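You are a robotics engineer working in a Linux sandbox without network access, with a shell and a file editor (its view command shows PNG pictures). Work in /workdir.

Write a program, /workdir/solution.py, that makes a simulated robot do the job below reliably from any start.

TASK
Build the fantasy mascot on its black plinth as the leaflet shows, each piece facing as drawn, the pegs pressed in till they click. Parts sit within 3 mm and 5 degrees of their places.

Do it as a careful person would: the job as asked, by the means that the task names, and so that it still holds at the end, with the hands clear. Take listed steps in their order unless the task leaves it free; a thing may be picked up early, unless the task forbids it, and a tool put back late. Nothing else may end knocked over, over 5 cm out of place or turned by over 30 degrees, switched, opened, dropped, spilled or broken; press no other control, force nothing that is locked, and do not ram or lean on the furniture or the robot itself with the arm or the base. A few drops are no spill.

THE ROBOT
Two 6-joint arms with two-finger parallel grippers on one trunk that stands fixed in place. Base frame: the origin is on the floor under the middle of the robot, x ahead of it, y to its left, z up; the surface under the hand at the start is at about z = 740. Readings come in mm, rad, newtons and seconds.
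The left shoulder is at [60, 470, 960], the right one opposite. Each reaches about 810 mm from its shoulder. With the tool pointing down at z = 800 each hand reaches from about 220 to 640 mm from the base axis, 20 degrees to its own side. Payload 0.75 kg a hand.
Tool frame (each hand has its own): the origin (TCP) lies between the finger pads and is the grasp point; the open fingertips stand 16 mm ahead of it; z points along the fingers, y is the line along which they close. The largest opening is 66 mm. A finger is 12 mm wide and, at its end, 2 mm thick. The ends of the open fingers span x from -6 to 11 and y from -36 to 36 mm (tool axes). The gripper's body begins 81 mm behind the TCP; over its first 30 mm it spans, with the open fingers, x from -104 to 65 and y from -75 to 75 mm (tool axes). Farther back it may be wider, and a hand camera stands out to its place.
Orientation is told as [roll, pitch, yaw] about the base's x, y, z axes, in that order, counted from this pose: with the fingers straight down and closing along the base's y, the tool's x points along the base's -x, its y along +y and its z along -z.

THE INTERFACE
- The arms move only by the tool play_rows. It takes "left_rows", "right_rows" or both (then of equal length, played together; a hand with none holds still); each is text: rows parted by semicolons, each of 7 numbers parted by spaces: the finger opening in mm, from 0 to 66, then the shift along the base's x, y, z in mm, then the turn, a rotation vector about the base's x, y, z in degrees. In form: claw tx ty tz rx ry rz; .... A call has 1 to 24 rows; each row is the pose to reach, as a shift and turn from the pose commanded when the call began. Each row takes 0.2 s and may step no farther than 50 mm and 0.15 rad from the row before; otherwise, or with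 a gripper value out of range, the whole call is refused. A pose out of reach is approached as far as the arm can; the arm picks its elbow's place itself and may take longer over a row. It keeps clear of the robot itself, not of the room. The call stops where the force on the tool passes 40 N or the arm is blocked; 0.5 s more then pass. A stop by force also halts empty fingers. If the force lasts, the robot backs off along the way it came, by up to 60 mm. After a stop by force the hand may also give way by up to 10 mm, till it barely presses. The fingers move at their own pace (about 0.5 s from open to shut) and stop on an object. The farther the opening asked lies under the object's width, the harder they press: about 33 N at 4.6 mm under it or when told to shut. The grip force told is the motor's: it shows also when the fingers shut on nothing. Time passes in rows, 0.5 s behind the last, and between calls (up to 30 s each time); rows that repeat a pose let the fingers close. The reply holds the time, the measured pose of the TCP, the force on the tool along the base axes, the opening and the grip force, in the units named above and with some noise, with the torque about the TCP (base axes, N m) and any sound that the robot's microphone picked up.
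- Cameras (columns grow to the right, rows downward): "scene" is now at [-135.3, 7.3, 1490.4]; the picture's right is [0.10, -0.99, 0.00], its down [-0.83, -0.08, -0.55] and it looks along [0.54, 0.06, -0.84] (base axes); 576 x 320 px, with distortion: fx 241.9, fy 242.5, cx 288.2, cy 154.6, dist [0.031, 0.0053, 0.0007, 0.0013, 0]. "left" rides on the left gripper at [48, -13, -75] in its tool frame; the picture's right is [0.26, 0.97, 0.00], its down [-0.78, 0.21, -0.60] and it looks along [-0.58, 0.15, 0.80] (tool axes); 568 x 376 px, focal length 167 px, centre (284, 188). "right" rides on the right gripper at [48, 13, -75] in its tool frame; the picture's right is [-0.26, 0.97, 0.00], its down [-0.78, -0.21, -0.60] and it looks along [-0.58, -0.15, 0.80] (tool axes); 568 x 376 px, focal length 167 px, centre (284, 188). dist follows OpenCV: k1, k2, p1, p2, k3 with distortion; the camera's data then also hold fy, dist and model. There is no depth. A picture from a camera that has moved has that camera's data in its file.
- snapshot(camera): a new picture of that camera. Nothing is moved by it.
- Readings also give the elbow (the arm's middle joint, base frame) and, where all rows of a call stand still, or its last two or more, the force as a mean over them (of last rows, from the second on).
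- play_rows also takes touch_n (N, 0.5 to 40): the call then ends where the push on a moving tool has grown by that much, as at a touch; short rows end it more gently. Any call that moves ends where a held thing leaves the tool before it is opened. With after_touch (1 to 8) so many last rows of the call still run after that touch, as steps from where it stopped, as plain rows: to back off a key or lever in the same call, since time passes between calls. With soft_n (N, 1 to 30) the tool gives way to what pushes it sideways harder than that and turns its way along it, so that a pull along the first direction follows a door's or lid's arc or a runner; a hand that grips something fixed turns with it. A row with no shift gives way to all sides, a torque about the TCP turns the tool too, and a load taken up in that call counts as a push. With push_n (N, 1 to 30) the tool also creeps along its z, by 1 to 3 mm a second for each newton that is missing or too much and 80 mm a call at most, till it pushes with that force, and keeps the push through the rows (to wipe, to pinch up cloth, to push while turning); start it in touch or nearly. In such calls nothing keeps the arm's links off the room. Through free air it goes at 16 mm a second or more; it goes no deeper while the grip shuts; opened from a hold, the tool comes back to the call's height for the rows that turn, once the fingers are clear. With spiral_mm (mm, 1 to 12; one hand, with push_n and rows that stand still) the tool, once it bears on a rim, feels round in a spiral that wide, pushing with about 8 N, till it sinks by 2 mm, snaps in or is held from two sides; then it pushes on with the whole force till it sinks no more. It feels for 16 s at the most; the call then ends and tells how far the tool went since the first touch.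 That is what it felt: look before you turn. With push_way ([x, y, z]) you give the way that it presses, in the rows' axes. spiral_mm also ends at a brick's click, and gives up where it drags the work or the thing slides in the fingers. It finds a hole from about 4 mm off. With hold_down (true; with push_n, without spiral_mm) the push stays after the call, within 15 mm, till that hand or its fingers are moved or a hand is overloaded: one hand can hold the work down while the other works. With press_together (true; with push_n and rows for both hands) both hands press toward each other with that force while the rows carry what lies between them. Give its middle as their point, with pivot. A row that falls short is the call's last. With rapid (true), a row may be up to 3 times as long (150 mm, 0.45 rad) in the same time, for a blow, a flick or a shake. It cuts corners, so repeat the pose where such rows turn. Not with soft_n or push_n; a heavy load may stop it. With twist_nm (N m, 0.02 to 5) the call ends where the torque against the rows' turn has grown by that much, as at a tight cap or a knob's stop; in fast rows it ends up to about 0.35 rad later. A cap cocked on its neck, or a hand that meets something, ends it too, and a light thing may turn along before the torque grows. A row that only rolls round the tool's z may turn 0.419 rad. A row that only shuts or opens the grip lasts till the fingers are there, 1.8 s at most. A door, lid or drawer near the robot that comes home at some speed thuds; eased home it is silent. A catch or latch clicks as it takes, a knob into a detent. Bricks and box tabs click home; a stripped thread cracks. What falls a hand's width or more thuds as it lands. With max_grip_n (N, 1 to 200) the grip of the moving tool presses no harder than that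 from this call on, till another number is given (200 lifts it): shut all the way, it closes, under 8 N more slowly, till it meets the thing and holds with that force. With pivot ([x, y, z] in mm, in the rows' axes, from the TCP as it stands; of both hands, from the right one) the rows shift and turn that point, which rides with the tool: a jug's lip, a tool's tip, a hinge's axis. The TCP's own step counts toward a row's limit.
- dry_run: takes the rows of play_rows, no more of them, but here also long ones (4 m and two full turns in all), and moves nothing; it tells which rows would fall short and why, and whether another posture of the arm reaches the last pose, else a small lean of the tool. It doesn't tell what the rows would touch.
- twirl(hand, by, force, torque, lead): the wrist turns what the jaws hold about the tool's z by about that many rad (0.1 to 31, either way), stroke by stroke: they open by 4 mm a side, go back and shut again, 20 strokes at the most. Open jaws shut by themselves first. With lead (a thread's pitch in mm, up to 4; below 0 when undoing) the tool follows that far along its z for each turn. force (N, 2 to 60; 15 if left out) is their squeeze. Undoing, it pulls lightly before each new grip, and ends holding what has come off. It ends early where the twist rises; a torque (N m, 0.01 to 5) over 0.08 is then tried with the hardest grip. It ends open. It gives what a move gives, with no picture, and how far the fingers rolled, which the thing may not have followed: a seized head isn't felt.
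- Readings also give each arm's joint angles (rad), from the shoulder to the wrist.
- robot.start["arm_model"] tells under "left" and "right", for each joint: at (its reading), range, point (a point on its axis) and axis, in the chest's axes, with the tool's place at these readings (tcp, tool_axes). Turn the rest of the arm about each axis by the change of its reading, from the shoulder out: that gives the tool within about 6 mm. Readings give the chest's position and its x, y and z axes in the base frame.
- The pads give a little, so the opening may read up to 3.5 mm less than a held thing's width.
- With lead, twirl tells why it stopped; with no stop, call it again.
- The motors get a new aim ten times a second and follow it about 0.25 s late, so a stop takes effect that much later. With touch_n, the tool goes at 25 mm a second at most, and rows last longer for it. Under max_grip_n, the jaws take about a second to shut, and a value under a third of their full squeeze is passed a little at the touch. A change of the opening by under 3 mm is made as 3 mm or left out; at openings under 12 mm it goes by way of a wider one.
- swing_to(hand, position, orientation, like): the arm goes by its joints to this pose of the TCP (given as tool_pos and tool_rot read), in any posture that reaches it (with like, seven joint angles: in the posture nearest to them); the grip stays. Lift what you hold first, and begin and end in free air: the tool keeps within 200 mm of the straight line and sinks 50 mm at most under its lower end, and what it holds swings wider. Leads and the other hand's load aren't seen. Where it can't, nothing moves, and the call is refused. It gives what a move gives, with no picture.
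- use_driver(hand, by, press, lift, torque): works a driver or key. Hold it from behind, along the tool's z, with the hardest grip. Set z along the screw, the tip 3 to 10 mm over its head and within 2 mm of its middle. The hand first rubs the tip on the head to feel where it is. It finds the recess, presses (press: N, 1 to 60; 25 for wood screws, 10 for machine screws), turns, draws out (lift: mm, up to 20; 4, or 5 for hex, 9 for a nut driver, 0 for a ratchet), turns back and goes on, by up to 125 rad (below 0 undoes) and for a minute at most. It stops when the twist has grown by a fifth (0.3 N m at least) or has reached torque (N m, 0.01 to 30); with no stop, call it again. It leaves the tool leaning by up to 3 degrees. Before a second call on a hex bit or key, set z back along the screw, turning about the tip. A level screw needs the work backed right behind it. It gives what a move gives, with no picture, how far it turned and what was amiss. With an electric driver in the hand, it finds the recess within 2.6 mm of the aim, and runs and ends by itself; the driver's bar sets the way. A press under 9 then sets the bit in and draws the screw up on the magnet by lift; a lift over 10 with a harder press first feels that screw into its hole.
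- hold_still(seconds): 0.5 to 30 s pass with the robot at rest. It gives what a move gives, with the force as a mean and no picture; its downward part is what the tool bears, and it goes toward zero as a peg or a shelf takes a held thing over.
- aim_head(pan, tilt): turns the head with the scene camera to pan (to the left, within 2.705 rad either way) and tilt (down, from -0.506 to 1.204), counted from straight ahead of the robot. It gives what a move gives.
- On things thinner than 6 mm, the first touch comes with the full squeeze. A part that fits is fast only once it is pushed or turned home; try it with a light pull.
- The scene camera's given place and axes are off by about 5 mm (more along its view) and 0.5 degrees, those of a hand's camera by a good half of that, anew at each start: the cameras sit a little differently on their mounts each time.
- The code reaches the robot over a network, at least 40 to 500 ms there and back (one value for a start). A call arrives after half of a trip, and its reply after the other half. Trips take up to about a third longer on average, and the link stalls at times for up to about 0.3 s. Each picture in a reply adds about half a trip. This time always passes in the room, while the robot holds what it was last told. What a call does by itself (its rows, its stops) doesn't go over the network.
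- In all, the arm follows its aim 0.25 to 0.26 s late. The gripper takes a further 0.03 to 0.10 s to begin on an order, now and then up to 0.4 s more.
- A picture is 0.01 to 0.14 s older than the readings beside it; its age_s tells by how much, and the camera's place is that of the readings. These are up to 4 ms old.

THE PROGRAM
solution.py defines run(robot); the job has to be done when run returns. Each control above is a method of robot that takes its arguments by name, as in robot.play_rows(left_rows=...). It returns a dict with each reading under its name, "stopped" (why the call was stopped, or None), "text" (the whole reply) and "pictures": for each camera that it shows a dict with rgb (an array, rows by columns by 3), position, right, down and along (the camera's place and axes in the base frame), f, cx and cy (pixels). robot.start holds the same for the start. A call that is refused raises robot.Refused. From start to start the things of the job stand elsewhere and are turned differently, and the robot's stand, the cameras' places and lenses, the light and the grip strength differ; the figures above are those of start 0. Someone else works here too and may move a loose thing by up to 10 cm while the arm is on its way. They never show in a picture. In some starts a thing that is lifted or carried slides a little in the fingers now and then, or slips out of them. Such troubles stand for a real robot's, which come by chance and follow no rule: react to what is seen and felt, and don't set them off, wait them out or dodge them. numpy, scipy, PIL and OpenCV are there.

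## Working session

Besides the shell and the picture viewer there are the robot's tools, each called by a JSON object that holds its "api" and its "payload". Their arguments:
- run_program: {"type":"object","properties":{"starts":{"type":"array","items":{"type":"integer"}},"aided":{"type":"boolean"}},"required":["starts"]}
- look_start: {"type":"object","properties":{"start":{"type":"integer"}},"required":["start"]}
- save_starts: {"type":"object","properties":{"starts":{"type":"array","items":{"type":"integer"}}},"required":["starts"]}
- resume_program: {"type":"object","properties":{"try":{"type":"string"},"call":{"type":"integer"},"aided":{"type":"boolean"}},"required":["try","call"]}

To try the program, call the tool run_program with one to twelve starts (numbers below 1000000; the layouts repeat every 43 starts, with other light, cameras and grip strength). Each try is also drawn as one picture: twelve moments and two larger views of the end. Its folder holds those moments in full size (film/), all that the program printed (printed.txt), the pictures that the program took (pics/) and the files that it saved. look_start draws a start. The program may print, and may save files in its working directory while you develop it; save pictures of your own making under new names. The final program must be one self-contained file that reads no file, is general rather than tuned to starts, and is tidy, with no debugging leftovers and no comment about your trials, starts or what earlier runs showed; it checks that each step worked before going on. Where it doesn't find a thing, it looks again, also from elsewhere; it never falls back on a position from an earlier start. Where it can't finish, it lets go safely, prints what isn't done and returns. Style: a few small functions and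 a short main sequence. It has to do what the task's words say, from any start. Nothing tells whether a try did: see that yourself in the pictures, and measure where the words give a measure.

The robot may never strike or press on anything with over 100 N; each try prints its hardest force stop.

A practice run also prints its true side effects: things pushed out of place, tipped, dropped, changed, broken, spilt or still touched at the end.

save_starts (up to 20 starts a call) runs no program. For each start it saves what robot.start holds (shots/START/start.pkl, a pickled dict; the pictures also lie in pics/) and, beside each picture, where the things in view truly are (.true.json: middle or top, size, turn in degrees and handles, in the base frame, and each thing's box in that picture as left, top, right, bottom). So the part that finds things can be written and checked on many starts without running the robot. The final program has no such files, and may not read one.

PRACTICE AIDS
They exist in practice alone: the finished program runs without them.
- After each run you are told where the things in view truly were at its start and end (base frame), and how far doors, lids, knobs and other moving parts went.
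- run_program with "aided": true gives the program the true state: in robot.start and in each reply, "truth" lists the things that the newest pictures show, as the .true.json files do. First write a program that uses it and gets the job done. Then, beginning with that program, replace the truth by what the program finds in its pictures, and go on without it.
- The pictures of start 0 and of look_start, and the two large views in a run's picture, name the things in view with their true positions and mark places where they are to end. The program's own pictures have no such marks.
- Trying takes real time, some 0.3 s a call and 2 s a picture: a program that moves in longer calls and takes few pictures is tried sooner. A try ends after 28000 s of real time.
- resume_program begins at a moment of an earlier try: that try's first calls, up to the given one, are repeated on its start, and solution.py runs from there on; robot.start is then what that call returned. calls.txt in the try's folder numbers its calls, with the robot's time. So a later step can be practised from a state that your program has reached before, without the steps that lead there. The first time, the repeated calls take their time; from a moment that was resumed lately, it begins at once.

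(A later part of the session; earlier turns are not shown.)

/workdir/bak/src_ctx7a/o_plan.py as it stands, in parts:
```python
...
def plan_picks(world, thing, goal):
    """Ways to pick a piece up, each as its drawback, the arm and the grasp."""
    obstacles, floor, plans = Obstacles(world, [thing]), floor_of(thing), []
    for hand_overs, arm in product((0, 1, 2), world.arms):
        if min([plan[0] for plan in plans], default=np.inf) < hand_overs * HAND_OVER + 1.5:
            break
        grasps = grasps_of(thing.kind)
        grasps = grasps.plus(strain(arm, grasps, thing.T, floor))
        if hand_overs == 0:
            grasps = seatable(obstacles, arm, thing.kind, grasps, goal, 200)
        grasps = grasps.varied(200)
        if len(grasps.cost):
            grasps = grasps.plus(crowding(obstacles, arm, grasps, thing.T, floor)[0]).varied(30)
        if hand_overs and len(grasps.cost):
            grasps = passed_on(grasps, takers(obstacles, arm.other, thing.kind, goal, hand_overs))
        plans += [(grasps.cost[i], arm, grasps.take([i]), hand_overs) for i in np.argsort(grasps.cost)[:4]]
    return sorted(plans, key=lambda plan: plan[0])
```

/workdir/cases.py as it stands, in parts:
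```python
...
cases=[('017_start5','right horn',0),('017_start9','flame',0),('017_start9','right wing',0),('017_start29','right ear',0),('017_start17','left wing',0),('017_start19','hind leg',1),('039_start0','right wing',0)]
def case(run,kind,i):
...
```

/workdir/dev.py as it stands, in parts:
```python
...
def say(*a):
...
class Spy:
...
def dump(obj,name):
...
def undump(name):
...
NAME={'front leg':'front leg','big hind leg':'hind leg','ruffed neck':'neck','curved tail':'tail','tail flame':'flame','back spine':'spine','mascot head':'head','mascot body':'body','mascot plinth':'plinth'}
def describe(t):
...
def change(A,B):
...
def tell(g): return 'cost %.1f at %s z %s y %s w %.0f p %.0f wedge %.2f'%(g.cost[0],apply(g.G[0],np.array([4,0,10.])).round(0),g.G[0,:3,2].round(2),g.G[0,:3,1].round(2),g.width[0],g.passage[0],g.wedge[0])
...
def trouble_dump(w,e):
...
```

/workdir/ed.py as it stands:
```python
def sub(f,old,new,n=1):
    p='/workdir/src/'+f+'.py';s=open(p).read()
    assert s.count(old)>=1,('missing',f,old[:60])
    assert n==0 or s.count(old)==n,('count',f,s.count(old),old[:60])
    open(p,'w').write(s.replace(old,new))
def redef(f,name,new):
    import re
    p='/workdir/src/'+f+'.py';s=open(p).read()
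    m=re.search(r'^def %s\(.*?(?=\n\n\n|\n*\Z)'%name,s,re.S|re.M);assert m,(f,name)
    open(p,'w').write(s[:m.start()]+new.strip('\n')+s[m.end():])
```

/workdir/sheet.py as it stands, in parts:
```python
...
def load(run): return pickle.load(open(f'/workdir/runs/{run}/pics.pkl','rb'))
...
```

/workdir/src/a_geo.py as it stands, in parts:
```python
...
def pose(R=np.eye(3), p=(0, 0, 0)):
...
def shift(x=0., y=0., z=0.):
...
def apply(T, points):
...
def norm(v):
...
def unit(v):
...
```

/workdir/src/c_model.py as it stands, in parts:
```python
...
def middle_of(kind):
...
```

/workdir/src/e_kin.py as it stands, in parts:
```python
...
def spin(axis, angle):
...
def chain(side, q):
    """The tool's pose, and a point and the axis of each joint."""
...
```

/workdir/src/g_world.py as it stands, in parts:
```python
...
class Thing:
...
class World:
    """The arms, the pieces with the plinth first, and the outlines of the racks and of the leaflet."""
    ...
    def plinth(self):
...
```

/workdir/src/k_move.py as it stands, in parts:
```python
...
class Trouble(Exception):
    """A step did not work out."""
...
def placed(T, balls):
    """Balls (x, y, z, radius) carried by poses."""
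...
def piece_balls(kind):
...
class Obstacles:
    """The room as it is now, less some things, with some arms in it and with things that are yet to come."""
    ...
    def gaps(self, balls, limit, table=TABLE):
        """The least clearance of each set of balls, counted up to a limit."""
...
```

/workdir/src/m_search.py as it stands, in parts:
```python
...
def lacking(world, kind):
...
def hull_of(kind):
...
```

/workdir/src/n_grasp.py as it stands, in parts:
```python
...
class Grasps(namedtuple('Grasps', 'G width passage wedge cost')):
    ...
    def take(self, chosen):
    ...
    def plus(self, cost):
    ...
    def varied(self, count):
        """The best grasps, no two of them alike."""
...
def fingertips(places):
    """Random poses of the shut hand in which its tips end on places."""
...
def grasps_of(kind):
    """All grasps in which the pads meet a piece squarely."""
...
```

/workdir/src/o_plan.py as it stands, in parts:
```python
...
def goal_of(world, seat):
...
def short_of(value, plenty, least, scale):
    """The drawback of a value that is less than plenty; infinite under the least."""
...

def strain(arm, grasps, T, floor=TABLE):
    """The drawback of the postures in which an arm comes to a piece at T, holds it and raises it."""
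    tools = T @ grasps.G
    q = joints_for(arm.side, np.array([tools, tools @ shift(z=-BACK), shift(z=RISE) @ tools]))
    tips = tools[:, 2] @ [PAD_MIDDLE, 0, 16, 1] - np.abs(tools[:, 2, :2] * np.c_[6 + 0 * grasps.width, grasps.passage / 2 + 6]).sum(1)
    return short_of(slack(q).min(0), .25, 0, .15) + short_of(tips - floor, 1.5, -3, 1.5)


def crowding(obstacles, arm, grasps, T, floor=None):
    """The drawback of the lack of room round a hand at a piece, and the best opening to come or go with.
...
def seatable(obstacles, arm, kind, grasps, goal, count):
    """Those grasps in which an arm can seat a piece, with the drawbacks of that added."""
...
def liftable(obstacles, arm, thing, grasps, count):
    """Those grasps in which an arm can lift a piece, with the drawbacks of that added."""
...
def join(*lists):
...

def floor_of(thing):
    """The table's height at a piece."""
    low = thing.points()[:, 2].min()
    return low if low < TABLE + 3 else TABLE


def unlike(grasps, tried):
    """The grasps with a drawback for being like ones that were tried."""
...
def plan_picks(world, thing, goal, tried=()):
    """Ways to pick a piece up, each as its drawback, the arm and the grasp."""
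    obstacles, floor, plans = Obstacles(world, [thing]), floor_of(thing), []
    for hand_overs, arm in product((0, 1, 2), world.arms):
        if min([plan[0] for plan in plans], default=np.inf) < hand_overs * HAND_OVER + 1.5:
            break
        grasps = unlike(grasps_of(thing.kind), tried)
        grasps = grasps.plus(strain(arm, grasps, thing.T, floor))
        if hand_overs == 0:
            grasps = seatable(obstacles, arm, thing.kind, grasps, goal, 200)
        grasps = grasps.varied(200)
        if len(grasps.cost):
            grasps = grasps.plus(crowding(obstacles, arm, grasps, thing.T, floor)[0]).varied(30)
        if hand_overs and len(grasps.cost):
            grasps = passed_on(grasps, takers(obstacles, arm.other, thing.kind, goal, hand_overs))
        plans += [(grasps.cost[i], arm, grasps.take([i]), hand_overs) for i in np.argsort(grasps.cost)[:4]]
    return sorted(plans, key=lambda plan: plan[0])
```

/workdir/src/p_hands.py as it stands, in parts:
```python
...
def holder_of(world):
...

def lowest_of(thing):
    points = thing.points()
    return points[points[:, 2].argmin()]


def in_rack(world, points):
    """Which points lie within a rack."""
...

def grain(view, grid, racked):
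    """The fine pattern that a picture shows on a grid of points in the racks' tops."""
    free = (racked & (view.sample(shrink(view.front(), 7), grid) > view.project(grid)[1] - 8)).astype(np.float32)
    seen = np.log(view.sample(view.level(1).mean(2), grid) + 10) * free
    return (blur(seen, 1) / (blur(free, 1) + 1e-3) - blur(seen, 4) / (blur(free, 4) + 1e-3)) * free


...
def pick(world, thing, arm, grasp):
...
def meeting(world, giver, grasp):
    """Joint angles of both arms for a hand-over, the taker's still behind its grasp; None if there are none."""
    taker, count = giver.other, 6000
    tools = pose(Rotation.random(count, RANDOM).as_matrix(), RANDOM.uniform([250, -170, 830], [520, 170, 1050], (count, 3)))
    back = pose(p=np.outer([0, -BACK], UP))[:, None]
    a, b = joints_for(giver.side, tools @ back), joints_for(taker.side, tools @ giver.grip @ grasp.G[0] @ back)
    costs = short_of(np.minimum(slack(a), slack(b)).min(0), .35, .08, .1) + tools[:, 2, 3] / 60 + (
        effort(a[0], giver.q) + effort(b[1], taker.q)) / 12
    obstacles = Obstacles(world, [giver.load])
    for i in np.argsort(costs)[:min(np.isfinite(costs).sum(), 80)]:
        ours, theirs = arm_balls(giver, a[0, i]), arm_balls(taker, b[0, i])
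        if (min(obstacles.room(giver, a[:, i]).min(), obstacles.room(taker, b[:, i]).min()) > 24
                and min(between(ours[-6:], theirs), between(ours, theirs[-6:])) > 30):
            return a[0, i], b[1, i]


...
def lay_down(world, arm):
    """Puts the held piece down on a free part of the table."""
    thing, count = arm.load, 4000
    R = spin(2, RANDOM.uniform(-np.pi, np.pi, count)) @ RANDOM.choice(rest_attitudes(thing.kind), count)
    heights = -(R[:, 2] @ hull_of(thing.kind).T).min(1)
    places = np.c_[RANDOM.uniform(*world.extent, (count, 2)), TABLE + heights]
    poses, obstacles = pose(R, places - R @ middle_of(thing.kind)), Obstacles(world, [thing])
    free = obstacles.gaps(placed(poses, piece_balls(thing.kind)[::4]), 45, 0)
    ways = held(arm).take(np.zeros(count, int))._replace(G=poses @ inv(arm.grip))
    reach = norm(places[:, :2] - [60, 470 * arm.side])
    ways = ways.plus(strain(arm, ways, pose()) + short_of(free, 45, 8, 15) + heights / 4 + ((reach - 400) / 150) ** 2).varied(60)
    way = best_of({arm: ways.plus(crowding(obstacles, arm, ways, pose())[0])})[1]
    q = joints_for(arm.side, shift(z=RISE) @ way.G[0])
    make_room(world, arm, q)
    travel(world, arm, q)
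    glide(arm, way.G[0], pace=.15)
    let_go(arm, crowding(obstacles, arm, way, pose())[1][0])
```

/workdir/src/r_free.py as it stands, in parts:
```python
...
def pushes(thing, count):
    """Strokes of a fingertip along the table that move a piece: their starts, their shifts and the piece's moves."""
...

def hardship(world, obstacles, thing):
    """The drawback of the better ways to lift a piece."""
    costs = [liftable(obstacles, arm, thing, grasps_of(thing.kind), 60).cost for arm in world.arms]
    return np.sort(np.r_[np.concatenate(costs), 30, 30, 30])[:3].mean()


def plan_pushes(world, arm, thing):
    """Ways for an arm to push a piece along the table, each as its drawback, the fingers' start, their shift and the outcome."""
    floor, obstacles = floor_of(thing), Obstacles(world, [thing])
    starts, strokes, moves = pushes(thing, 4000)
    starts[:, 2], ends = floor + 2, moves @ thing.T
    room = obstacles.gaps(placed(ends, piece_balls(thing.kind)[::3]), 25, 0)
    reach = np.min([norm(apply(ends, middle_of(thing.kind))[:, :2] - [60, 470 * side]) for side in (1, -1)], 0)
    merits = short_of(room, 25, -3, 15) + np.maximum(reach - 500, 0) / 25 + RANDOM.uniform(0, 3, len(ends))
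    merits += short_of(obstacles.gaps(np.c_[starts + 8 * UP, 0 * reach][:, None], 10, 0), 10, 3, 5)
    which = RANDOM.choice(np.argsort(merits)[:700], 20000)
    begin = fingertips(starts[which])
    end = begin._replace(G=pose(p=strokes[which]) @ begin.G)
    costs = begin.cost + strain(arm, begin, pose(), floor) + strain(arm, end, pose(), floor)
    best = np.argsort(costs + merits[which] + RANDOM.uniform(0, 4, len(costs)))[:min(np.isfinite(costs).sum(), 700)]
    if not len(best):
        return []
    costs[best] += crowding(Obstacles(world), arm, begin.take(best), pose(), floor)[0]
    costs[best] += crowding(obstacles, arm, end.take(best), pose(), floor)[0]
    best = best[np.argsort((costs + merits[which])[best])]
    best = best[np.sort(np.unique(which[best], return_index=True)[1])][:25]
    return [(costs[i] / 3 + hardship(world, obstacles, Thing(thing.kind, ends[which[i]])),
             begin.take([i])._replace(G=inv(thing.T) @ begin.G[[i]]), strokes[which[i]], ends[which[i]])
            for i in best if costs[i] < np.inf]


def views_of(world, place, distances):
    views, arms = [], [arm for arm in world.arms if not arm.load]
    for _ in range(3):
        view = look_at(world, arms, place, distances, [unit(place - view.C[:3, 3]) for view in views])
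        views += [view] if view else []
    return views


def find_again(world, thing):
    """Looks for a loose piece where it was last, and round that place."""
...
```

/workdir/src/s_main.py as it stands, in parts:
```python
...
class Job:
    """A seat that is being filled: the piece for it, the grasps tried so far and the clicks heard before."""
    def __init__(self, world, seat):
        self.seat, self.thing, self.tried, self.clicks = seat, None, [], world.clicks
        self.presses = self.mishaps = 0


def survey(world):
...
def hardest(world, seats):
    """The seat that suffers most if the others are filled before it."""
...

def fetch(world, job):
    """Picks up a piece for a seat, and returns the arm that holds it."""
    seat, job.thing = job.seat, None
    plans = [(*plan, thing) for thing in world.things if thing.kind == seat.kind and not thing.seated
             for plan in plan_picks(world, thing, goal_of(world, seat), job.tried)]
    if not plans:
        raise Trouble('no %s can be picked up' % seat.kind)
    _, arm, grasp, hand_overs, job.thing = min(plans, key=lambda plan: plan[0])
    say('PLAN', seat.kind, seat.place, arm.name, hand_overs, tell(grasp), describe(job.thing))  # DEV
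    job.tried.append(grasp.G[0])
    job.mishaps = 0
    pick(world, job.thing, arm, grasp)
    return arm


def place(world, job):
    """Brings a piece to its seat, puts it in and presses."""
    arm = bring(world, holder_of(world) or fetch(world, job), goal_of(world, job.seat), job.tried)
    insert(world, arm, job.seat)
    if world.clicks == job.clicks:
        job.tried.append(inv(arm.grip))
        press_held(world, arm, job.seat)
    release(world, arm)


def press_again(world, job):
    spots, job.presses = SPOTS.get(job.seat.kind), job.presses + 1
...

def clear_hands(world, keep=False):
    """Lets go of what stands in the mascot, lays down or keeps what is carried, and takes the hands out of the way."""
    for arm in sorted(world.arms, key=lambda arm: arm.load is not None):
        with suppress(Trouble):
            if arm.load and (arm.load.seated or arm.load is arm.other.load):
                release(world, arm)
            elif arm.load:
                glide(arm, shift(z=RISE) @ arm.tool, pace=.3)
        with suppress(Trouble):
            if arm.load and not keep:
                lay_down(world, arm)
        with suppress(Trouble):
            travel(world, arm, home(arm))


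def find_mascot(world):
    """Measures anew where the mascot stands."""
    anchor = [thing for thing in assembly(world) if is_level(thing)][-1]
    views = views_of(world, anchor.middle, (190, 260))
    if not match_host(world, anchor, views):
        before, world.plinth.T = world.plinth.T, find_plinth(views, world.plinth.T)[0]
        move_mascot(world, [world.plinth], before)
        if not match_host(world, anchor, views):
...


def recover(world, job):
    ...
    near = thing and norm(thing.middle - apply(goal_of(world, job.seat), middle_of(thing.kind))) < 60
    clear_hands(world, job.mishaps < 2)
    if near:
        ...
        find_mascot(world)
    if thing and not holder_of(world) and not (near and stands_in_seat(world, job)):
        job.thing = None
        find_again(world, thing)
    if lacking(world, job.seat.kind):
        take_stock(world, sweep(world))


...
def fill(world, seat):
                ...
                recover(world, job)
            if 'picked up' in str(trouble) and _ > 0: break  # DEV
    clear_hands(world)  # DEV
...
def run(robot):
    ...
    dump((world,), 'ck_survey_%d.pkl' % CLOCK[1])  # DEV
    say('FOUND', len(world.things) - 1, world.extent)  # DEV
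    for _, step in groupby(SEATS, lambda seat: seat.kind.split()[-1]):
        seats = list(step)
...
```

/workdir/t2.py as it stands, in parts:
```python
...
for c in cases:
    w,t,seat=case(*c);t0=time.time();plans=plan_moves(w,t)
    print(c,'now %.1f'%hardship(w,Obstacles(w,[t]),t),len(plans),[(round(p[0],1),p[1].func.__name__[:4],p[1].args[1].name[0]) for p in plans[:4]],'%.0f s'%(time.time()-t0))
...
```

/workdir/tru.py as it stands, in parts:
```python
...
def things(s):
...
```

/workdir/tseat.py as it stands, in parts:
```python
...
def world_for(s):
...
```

```bash
cd /workdir; cat > t.py <<'EOF'
from ed import *
redef('r_free','plan_pushes','''
def awkwardness(obstacles, kind, poses):
    """A rough drawback of poses of a piece: hemmed in, or far from the shoulders and then crosswise to them."""
    room = obstacles.gaps(placed(poses, piece_balls(kind)[::3]), 25, 0)
    rays = apply(poses, middle_of(kind))[:, :2] - np.array([[[60, 470]], [[60, -470]]])
    across = np.cross(unit(rays), unit(poses[:, :2, :3] @ np.linalg.svd(hull_of(kind), full_matrices=False)[2][0])) ** 2
    return short_of(room, 25, -3, 15) + (np.maximum(norm(rays) - 520, 0) * (.015 + .05 * across)).min(0)


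def plan_pushes(world, arm, thing):
    """Ways for an arm to push a piece along the table, each as its drawback, the fingers' start, their shift and the outcome."""
    floor, obstacles = floor_of(thing), Obstacles(world, [thing])
    starts, strokes, moves = pushes(thing, 4000)
    starts[:, 2], ends = floor + 2, moves @ thing.T
    rough = awkwardness(obstacles, thing.kind, ends)
    free = np.flatnonzero(np.isfinite(rough) & (obstacles.gaps(np.c_[starts + 8 * UP, 0 * rough][:, None], 5, 0) > 3))
    which = np.resize(free, 20000)
    begin = fingertips(starts[which])
    end = begin._replace(G=pose(p=strokes[which]) @ begin.G)
    costs = begin.cost + strain(arm, begin, pose(), floor) + strain(arm, end, pose(), floor)
    best = cheapest(costs / 2 + rough[which] + RANDOM.uniform(0, 6, len(costs)), 900)
    if not len(best):
        return []
    costs = costs[best] + crowding(Obstacles(world), arm, begin.take(best), pose(), floor)[0] + crowding(
        obstacles, arm, end.take(best), pose(), floor)[0]
    say('  pushes', arm.name, len(starts), len(free), len(best), np.isfinite(costs).sum())  # DEV
    plans = {}
    for k in cheapest(costs / 3 + rough[which[best]], 200):
        i, stroke = best[k], which[best[k]]
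        if len(plans) < 25 and stroke not in plans:
            cost = costs[k] / 3 + rough[stroke] / 2 + hardship(world, obstacles, Thing(thing.kind, ends[stroke]))
            plans[stroke] = cost, begin.take([i])._replace(G=inv(thing.T) @ begin.G[[i]]), strokes[stroke], ends[stroke]
    return plans.values()
''')
sub('o_plan','''def strain(''','''def cheapest(costs, count):
    """The indices of the least of the finite costs."""
    return np.argsort(costs)[:min(np.isfinite(costs).sum(), count)]


def strain(''')
sub('p_hands',"np.argsort(costs)[:min(np.isfinite(costs).sum(), 80)]","cheapest(costs, 80)")
sub('r_free',"np.cross(unit(rays), unit(poses[:, :2, :3] @ np.linalg.svd(hull_of(kind), full_matrices=False)[2][0])) ** 2","1 - (unit(rays) * (poses[:, :2, :3] @ np.linalg.svd(hull_of(kind), full_matrices=False)[2][0])).sum(-1) ** 2")
EOF
python t.py; rm -f say.txt; python t2.py | sed 's/np.float64//g'; cat say.txt
```

```text
missing hind leg
('017_start5', 'right horn', 0) now 30.0 1 [((34.6), 'set_', 'r')] 11 s
('017_start9', 'flame', 0) now 30.0 28 [((14.1), 'push', 'l'), ((26.8), 'push', 'l'), ((27.8), 'push', 'l'), ((32.5), 'push', 'r')] 17 s
('017_start9', 'right wing', 0) now 30.0 25 [((2.9), 'push', 'r'), ((3.2), 'push', 'r'), ((3.6), 'push', 'r'), ((5.3), 'push', 'r')] 6 s
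missing head
('017_start29', 'right ear', 0) now 30.0 1 [((16.5), 'set_', 'r')] 11 s
missing front leg
missing front leg
missing spine
missing left horn
('017_start17', 'left wing', 0) now 30.0 25 [((25.2), 'push', 'r'), ((29.3), 'push', 'r'), ((33.5), 'push', 'r'), ((33.6), 'push', 'r')] 6 s
('017_start19', 'hind leg', 1) now 14.0 26 [((4.8), 'push', 'l'), ((5.0), 'push', 'l'), ((5.4), 'push', 'l'), ((5.7), 'push', 'l')] 9 s
('039_start0', 'right wing', 0) now 30.0 25 [((11.4), 'push', 'r'), ((11.7), 'push', 'r'), ((11.9), 'push', 'r'), ((12.1), 'push', 'r')] 6 s
[0 10]   pushes right 1251 239 900 0
[0 19]   pushes left 1260 1107 900 13
[0 28]   pushes right 1276 1097 900 15
[0 35]   pushes right 939 65 900 268
[0 47]   pushes right 1256 455 900 0
[0 52]   pushes right 1021 550 900 303
[0 58]   pushes left 1393 138 900 330
[0 68]   pushes right 1014 1013 900 547/workdir/src/r_free.py:43: RuntimeWarning: invalid value encountered in multiply
  free = np.flatnonzero(np.isfinite(rough) & (obstacles.gaps(np.c_[starts + 8 * UP, 0 * rough][:, None], 5, 0) > 3))
```

View /workdir/v/a.png

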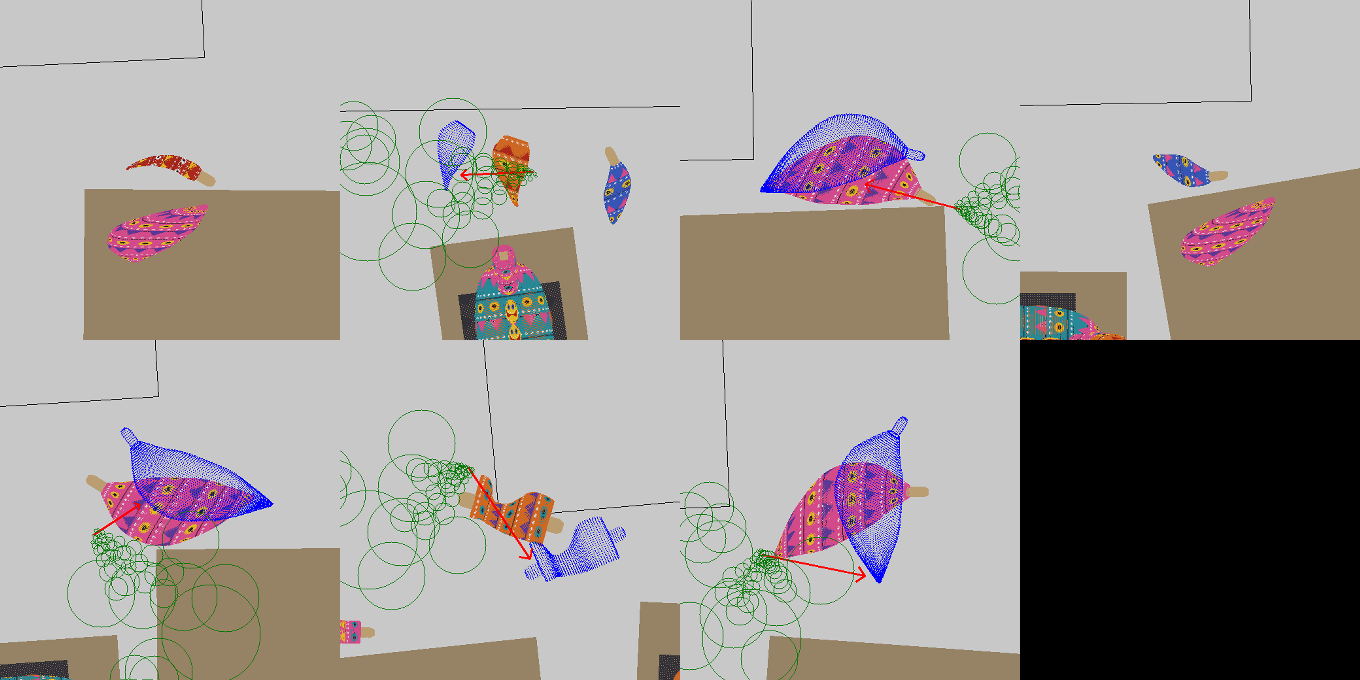

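```bash
cd /workdir; sed -i 's/np.c_\[starts + 8 \* UP, 0 \* rough\]/np.c_[starts + 8 * UP, np.zeros(len(ends))]/' src/r_free.py; cat tru.py; cat > t.py <<'EOF'
from cases import *
import tru
print(tru.things(0)[3])
rows=[]
for s in range(43):
    out=[]
    for t in tru.things(s):
        if 'plinth' in t['name']: continue
        c=np.array(t['centre']);d=min(norm(c[:2]-[60,470*k]) for k in(1,-1))
        if d>615 and c[2]<800: out.append('%s %.0f'%(NAME.get(t['name'],t['name']).replace('left ','l').replace('right ','r'),d))
    print(s,len(tru.things(s)),', '.join(out))
EOF
python t.py
```

```text
import json
def things(s):
    th={}
    for c in ['scene','left','right']:
        for t in json.load(open(f'shots/{s}/pics/000_{c}.true.json'))['things']:
            th[(t['name'],tuple(t['centre']))]=t
    return list(th.values())
{'name': 'front leg', 'centre': [289.0, 241.0, 749.0], 'size': [32.0, 18.0, 82.0], 'yaw': 121.0, 'tilt': 90, 'foot_top_z': [738.0, 760.0], 'box': [502, 0, 537, 42]}
0 16 hind leg 640, tail 679, rwing 647
1 16 tail 627, lwing 639
2 16 hind leg 636, hind leg 670
3 16 lwing 638
4 16 neck 634
5 16 front leg 649, hind leg 620, neck 619, tail 649
6 16 front leg 667, hind leg 632, neck 658
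7 16 
8 16 
9 16 
10 16 front leg 641, front leg 638, tail 636
11 16 hind leg 684
12 16 front leg 616, hind leg 669, neck 682, rwing 744
13 16 front leg 678, hind leg 625
14 16 
15 16 front leg 617, neck 661, tail 684
16 16 front leg 630, hind leg 678, rwing 715
17 16 lwing 686
18 16 front leg 619, hind leg 627, lwing 633, rwing 686
19 16 hind leg 653, lwing 624
20 16 front leg 650, tail 654
21 16 hind leg 696, hind leg 717, tail 657, rwing 643
22 16 hind leg 643, neck 648, rwing 642
23 16 hind leg 643
24 16 front leg 624, hind leg 677
25 16 hind leg 637, neck 641, rwing 716
26 16 front leg 663, lwing 682
27 16 hind leg 681, tail 633, lwing 649
28 16 neck 622, tail 639, rwing 697
29 16 front leg 634, hind leg 636, neck 673
30 16 hind leg 651, rwing 705
31 16 hind leg 668
32 16 
33 16 front leg 633, hind leg 636, tail 654
34 16 hind leg 648, neck 641
35 16 
36 16 hind leg 631, tail 644
37 16 
38 16 
39 16 
40 16 hind leg 654, tail 636, rwing 625
41 16 
42 16 front leg 683, front leg 640
```

```bash
cd /workdir; sed -n 19,50p src/e_kin.py; cat > t.py <<'EOF'
from cases import *
st=pickle.load(open('shots/0/start.pkl','rb'));print([j['range'] for j in st['arm_model']['left']['joints']] if 'joints' in st['arm_model']['left'] else st['arm_model']['left'].keys())
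for b in(.42,.3,.2,.1): p=chain(1,np.array([0,0,b,0,1,0.]))[1];print(b,norm(p[3]-p[1]),p[1])
w,t,_=case(*cases[-1]);w.racks=[r+[0,0,-100] for r in w.racks];w.leaflet=shift(x=400)@w.leaflet;w.clutter=np.zeros((0,3))
loose={}
for u in w.things[1:]: loose.setdefault(u.kind,u)
w0=undump(glob.glob('runs/039_start0/ck_survey*')[0])[0];w.things=w.things[:1];w.plinth.T=shift(300,300,762);o=Obstacles(w)
for kind in('right wing','hind leg','front leg','tail','neck','flame','left horn','left ear'):
    u=[u for u in w0.things if u.kind==kind][0];ax=u.T[:3,:3]@np.linalg.svd(hull_of(kind),full_matrices=False)[2][0];ax*=np.sign(ax@u.T[:3,2]);a0=np.arctan2(ax[1],ax[0]);m=u.middle*[1,1,0]
    print(kind)
    for d in(600,640,680,715):
        row=[]
        for g in np.arange(12)*np.pi/6:
            v=Thing(kind,pose(spin(2,g-a0+.3),[60+d*np.cos(.3),-470+d*np.sin(.3),0])@shift(*-m)@u.T)
            row.append(liftable(o,w.arms[1],v,grasps_of(kind),60).cost.min(initial=99))
        print('   ',d,' '.join('%3.0f'%x for x in row))
EOF
python t.py
```

```text
def chain(side, q):
    """The tool's pose, and a point and the axis of each joint."""
    q = np.moveaxis(q, -1, 0)
    waist = spin(2, -side * q[0])
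    upper = waist @ spin(1, q[1])
    fore = upper @ spin(1, q[2])
    rolled = fore @ spin(2, -side * q[3])
    R = rolled @ spin(1, q[4]) @ spin(2, -side * q[5])
    shoulder = np.broadcast_to([60., 470. * side, 960.], R.shape[:-1])
    elbow = shoulder + upper @ UPPER
    wrist = elbow + FOREARM * fore[..., 2]
    axes = -side * waist[..., 2], waist[..., 1], waist[..., 1], -side * fore[..., 2], rolled[..., 1], -side * R[..., 2]
    return pose(R, wrist + HAND * R[..., 2]), np.stack([shoulder, shoulder, elbow] + [wrist] * 3, -2), np.stack(axes, -2)


def jacobian(side, q, point):
    """Shift of a point that rides with the tool, and the tool's turn, for each joint."""
    _, points, axes = chain(side, q)
    return np.vstack([np.cross(axes, point - points).T, axes.T])


def joints_for(side, T):
    """Joint angles for tool poses, elbow up and wrist bent forward; NaN where out of reach."""
    x, y, z = np.moveaxis(T[..., :3, 3] - HAND * T[..., :3, 2] - [60, 470 * side, 960], -1, 0)
    upper, kink = norm(UPPER), np.arctan2(UPPER[0], UPPER[2])
    cosine = (x * x + y * y + z * z - upper ** 2 - FOREARM ** 2) / (2 * upper * FOREARM)
    bend = np.arccos(np.where(np.abs(cosine) < 1, cosine, np.nan))
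    waist = np.arctan2(y, x)
    lean = np.arctan2(np.hypot(x, y), z) - np.arctan2(FOREARM * np.sin(bend), upper + FOREARM * np.cos(bend)) - kink
    M = np.swapaxes(spin(2, waist) @ spin(1, lean + bend + kink), -1, -2) @ T[..., :3, :3]
    return np.stack([-side * waist, lean, bend + kink, -side * np.arctan2(M[..., 1, 2], M[..., 0, 2]),
                     np.arccos(np.clip(M[..., 2, 2], -1, 1)), -side * np.arctan2(M[..., 2, 1], -M[..., 2, 0])], -1)
dict_keys(['at', 'range', 'point', 'axis', 'slides', 'tcp', 'tool_axes'])
0.42 602.0560544866515 [ 60. 470. 960.]
0.3 605.0336416486432 [ 60. 470. 960.]
0.2 605.8519965311091 [ 60. 470. 960.]
0.1 605.1561783761576 [ 60. 470. 960.]
right wing
    600   1   1   1   2   7   3   1   2   1   1   3   1
    640   2   2   1   3  99   9   6   2   2  99  99   3
    680   2   2   2  99  99  99   9   9  99  99  99  15
    715   2   3   2  99  99  99  20  20  99  99  99  99
hind leg
    600   1   0   1   2   1   0   0   0   0   2   1   1
    640   1   1   4   5   3   1   0   1   0  99   2   1
    680   1   1  11  99  11   1   1   2   2  99   5   1
    715   3   4  99  99  99   4   3   3  99  99  99   3
front leg
    600   1   1   0   2   0   0   0   0   1   1   1   0
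    640   1   1   1   2   2   0   0   0   1   3   2   0
    680   1   1   6   8   5   1   1   1   5  99   8   1
    715   3   2  99  99  99   3   3   3  99  99  99   3
tail
    600   1   1   1   1   1   1   1   1   1   1   1   1
    640   1   1   2   2   2   1   1   1   1   3   2   1
    680   1   2   3   7   4   3   2   2   3   5   5   2
    715   2   2  13  99  11   4   3   3   5  13  14   4
neck
    600   0   0   0   0   0   0   0   0   0   0   0   0
    640   0   0   0   1   1   0   0   0   1   1   1   0
    680   1   1   2   2   2   1   1   1   2   3   2   1
    715   2   2   3   3   3   3   3   3   3   3   4   2
flame
    600   0   0   0   2   2   1   1   1   1   1   2   0
    640   0   0   2   7   7   2   1   1   2   3   3   1
    680   2   1   4  99  99   8   3   3   4  99  99   4
    715   3   3  99  99  99  99  99  99  99  99  99  11
left horn
    600   2   2   1   1   1   1   2   2   1   1   1   1
    640   3   2   2   2   2   3   3   3   3   4   5   3
    680   3   4   3  99  99  99   5   5   6  10   7   7
    715   5   7   4  99  99  99  99  99  99  99  99  99
left ear
    600   2   2   2   2   4   2   1   1   1   2   7   2
    640   2   3   2  99  99   6   2   2   3  99   8   4
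    680   2   2   3  99  99  99  99  99  99  99  99  99
    715   4   4  99  99  99  99  99  99  99  99  99  99
```

```bash
cd /workdir; cat > t.py <<'EOF'
from ed import *
s=open('src/p_hands.py').read()
a=s.index('def lowest_of');b=s.index('def grain');part=s[a:b];open('src/p_hands.py','w').write(s[:a]+s[b:])
redef('o_plan','floor_of',part+'''def floor_of(thing):
    """The table's height at a piece."""
    low = lowest_of(thing)[2]
    return low if low < TABLE + 3 else TABLE''')
sub('o_plan',"""        grasps = unlike(grasps_of(thing.kind), tried)
        grasps = grasps.plus(strain""","""        grasps = grasps_of(thing.kind)
        grasps = unlike(grasps.plus(2 * grasps.cost * in_rack(world, lowest_of(thing))), tried)
        grasps = grasps.plus(strain""")
redef('r_free','hardship','''
def hardship(world, obstacles, thing):
    """The drawback of the better ways to lift a piece."""
    costs = [liftable(obstacles, arm, thing, grasps_of(thing.kind), 60).cost for arm in world.arms]
    return np.sort(np.r_[np.concatenate(costs), 30, 30, 30])[:3] @ [.7, .2, .1]
''')
redef('r_free','plan_moves','''
def plan_asides(world, thing, drawback):
    """Ways to set a piece down elsewhere, each as its drawback, the piece and the deed."""
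    options = {arm: liftable(Obstacles(world, [thing]), arm, thing, grasps_of(thing.kind), 200) for arm in world.arms}
    return [(grasps.cost[i] + drawback, thing, partial(set_aside, world, arm, thing, grasps.take([i])))
            for arm, grasps in options.items() for i in cheapest(grasps.cost, 1)]


def best_move(world, thing):
    """The best way to make a piece easier to get at: pushing it, or setting it or a neighbour aside."""
    plans = [(np.inf, thing, None)] + plan_asides(world, thing, 7)
    if lowest_of(thing)[2] < TABLE + 8 and not in_rack(world, lowest_of(thing)):
        plans += [(cost, thing, partial(push, world, arm, thing, *how))
                  for arm in world.arms for cost, *how in plan_pushes(world, arm, thing)]
    for other in world.things[1:]:
        if other is not thing and not other.seated and norm(other.middle - thing.middle) < 130:
            plans += plan_asides(world, other, 3 + hardship(world, Obstacles(world, [thing, other]), thing))
    return min(plans, key=lambda plan: plan[0])


def clear_site(world):
    """Sets aside the pieces that the growing mascot would shut in."""
    poses, mascot, loose = {'plinth': world.plinth.T}, [], world.things[1:]
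    for seat in SEATS:
        thing = next((thing for thing in loose if thing.kind == seat.kind), None)
        if thing:
            loose.remove(thing)
            later = hardship(world, Obstacles(world, [thing], coming=mascot), thing)
            if later > 7 and later > hardship(world, Obstacles(world, [thing]), thing) + 3:
                cost, _, deed = min(plan_asides(world, thing, 0), key=lambda plan: plan[0])
                say('SITE', describe(thing), later, cost)  # DEV
                try:
                    deed()
                except Trouble as trouble:
                    trouble_dump(world, trouble)  # DEV
                    clear_hands(world)
        poses[seat.kind] = poses[seat.host] @ shift(*seat.place)
        mascot.append(Thing(seat.kind, poses[seat.kind]))
''')
s=open('src/s_main.py').read()
a=s.index('def clear_hands');b=s.index('def find_mascot');part=s[a:b];open('src/s_main.py','w').write(s[:a]+s[b:])
sub('r_free','def views_of',part+'def views_of')
sub('p_hands',"heights / 4 + ((reach - 400) / 150) ** 2).varied(60)","heights / 4 + ((reach - 400) / 150) ** 2\n                     + short_of(norm(places - world.plinth.middle), 230, 0, 50)).varied(60)")
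redef('s_main','fetch','''
def fetch(world, job):
    """Picks up a piece for a seat, after making it easier to get at if need be. Returns the arm that holds it."""
    kind, goal = job.seat.kind, goal_of(world, job.seat)
    for count in range(5):
        job.thing, loose = None, [thing for thing in world.things if thing.kind == kind and not thing.seated]
        if not loose:
            raise Trouble('no %s is to be found' % kind)
        plans = [(*plan, thing) for thing in loose for plan in plan_picks(world, thing, goal, job.tried)]
        _, arm, grasp, hand_overs, thing = min(plans, key=lambda plan: plan[0], default=(0, None, None, 0, loose[0]))
        burden = np.inf if not plans else 2 * job.picks + liftable(
            Obstacles(world, [thing]), arm, thing, grasp._replace(cost=np.zeros(1)), 1).cost.sum()
        cost, job.thing, deed = best_move(world, thing) if burden > 6 and count < 4 else (np.inf, thing, None)
        say('BURDEN', burden, cost, describe(thing), deed and (deed.func.__name__, deed.args[1].name, job.thing.kind)) if burden > 6 else 0  # DEV
        if cost + 2 >= burden:
            break
        deed()
        job.picks = 0
    if not plans:
        raise Trouble('no hand can get at the %s' % kind)
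    say('PLAN', kind, job.seat.place, arm.name, hand_overs, 'burden %.1f' % burden, tell(grasp), describe(thing))  # DEV
    job.thing, job.picks, job.mishaps = thing, job.picks + 1, 0
    job.tried.append(grasp.G[0])
    pick(world, thing, arm, grasp)
    return arm
''')
sub('s_main',"self.presses = self.mishaps = 0","self.picks = self.presses = self.mishaps = 0")
sub('s_main',"clear_hands(world, job.mishaps < 2)","clear_hands(world, job.mishaps < 2 and thing and thing.kind == job.seat.kind)")
sub('s_main',"    if thing and not holder_of(world) and not","    if thing in world.things and not holder_of(world) and not")
sub('s_main',"if 'picked up' in str(trouble) and _ > 0: break","if 'can get at the' in str(trouble) and _ > 1: break")
sub('s_main',"    say('FOUND', len(world.things) - 1, world.extent)  # DEV\n","    say('FOUND', len(world.things) - 1, world.extent.ravel())  # DEV\n    clear_site(world)\n")
sub('r_free',"    find_again(world, thing)\n","    find_again(world, thing)\n    say('  PUSHED', stroke.round(), 'off', change(outcome, thing.T), describe(thing), thing in world.things)  # DEV\n")
EOF
python t.py; cat > exp.py <<'EOF'
# survey, then only the moves that make hard pieces easy; hard picks are carried out and laid down again
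from dev import *
import dev
class Picked(Exception): pass
def run(robot):
    w=World(Spy(robot));survey(w);dump((w,),'survey.pkl')
    say('FOUND',len(w.things)-1,w.extent.ravel(),[k for k in {s.kind for s in SEATS} if lacking(w,k)])
    clear_site(w);real=dev.pick
    for seat in SEATS:
        loose=[t for t in w.things if t.kind==seat.kind and not t.seated]
        if not loose: continue
        h=[hardship(w,Obstacles(w,[t]),t) for t in loose];t=loose[int(np.argmax(h))]
        if max(h)<5.5 or seat.kind in getattr(w,'did',[]): continue
        w.did=getattr(w,'did',[])+[seat.kind]
        say('HARD %.1f'%max(h),describe(t))
        others=[u for u in loose if u is not t]
        for u in others: u.seated=True
        job=Job(w,seat);poses={'plinth':w.plinth.T}
        for s in SEATS: poses[s.kind]=poses[s.host]@shift(*s.place)
        job.seat=Seat(seat.kind,'plinth',tuple((inv(w.plinth.T)@poses[seat.kind])[:3,3]))
        for k in range(4):
            try:
                arm=fetch(w,job);say('GOT',seat.kind,arm.opening);lay_down(w,arm);break
            except Trouble as e:
                trouble_dump(w,e)
                with suppress(Trouble):
                    clear_hands(w)
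                    if job.thing in w.things: find_again(w,job.thing)
        for u in others: u.seated=False
    clear_hands(w);say('END');dump((w,),'end.pkl')
EOF
cat solution.py; cat > tw.py <<'EOF'
from tseat import *
for s in map(int,sys.argv[1:]):
    w,p=world_for(s)
    for seat in SEATS[:-2]: t=Thing(seat.kind,goal_of(w,seat));t.seated=True;w.things.append(t)
    seats=SEATS[-2:];out=[]
    while seats:
        seat=hardest(w,seats);seats.remove(seat);o=Obstacles(w)
        g=[seatable(o,a,seat.kind,grasps_of(seat.kind),goal_of(w,seat),250) for a in w.arms]
        out.append('%s %s'%(seat.kind[0],['%.0f/%d'%(x.cost.min(initial=99),len(x.cost)) for x in g]))
        t=Thing(seat.kind,goal_of(w,seat));t.seated=True;w.things.append(t)
    print(s,p['centre'][:2],p['yaw'],' '.join(out),flush=True)
EOF
time python tw.py $(seq 0 42) | sed "s/'//g"
```

```text
import sys; sys.path.insert(0,"/workdir")
from exp import run
0 [465.0, -20.0] -90.0 l [4/43, 3/85] r [99/0, 5/11]
1 [465.0, 30.0] -90.0 r [6/2, 5/7] l [3/56, 3/68]
2 [412.0, -34.0] -90.0 l [4/45, 3/86] r [99/0, 4/21]
3 [415.0, 80.0] -90.0 r [5/4, 5/10] l [3/65, 3/67]
4 [415.0, -70.0] -90.0 l [4/42, 3/89] r [99/0, 3/26]
5 [487.0, -5.0] 45.0 l [5/3, 9/9] r [3/85, 9/9]
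6 [465.0, -70.0] -90.0 l [7/31, 3/97] r [99/0, 4/17]
7 [515.0, 37.0] 31.0 l [5/3, 9/6] r [3/98, 99/0]
8 [375.0, -85.0] -90.0 l [4/33, 3/82] r [99/0, 3/33]
9 [380.0, -14.0] 8.0 l [5/5, 3/73] r [3/76, 7/1]
10 [415.0, -120.0] -90.0 l [9/12, 3/83] r [99/0, 3/32]
11 [450.0, 31.0] -90.0 l [3/48, 3/73] r [7/1, 7/7]
12 [515.0, -20.0] -90.0 r [99/0, 5/5] l [5/54, 3/82]
13 [426.0, -21.0] -90.0 l [3/46, 3/84] r [99/0, 4/19]
14 [451.0, -47.0] 11.0 l [99/0, 3/73] r [3/76, 7/1]
15 [465.0, 30.0] -90.0 r [6/2, 5/7] l [3/56, 3/68]
16 [465.0, 30.0] -90.0 r [6/2, 5/7] l [3/56, 3/68]
17 [454.0, 61.0] -86.0 r [5/4, 5/5] l [3/54, 3/70]
18 [522.0, 33.0] -87.0 r [99/0, 7/1] l [3/58, 3/65]
19 [452.0, 11.0] -3.0 l [6/2, 3/68] r [3/65, 8/1]
20 [415.0, -20.0] -90.0 l [3/44, 3/81] r [99/0, 4/21]
21 [465.0, -70.0] -90.0 l [7/31, 3/97] r [99/0, 4/17]
22 [415.0, -70.0] -90.0 l [4/42, 3/89] r [99/0, 3/26]
23 [493.0, 31.0] 165.0 l [3/76, 5/5] r [4/17, 3/71]
24 [373.0, -37.0] -78.0 l [4/21, 3/80] r [9/4, 4/23]
25 [580.0, 71.0] -127.0 r [5/2, 10/4] l [3/89, 7/4]
26 [465.0, 80.0] -90.0 l [3/59, 3/58] r [7/1, 99/0]
27 [465.0, 30.0] -90.0 r [6/2, 5/7] l [3/56, 3/68]
28 [465.0, -20.0] -90.0 l [4/43, 3/85] r [99/0, 5/11]
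29 [467.0, -74.0] -90.0 l [7/22, 3/98] r [99/0, 4/19]
30 [384.0, 49.0] -176.0 l [3/79, 5/5] r [4/23, 3/91]
31 [425.0, 12.0] -88.0 l [3/52, 3/72] r [8/1, 4/14]
32 [520.0, 25.0] -106.0 r [8/1, 9/5] l [3/75, 3/47]
33 [407.0, -139.0] -91.0 l [9/11, 3/91] r [99/0, 3/39]
34 [511.0, -71.0] 3.0 l [99/0, 3/69] r [5/48, 99/0]
35 [415.0, -70.0] -90.0 l [4/42, 3/89] r [99/0, 3/26]
36 [415.0, -20.0] -90.0 l [3/44, 3/81] r [99/0, 4/21]
37 [355.0, 79.0] -22.0 l [4/14, 3/99] r [3/77, 99/0]
38 [376.0, -132.0] 142.0 l [3/36, 5/6] r [8/6, 3/64]
39 [365.0, -20.0] -90.0 l [3/52, 3/69] r [8/1, 3/26]
40 [409.0, 83.0] 9.0 l [5/5, 3/65] r [3/77, 99/0]
41 [415.0, 80.0] -90.0 r [5/4, 5/10] l [3/65, 3/67]
42 [422.0, -57.0] -93.0 l [4/44, 3/87] r [99/0, 4/24]
real	4m54.400s
user	4m53.223s
sys	0m0.129s
```

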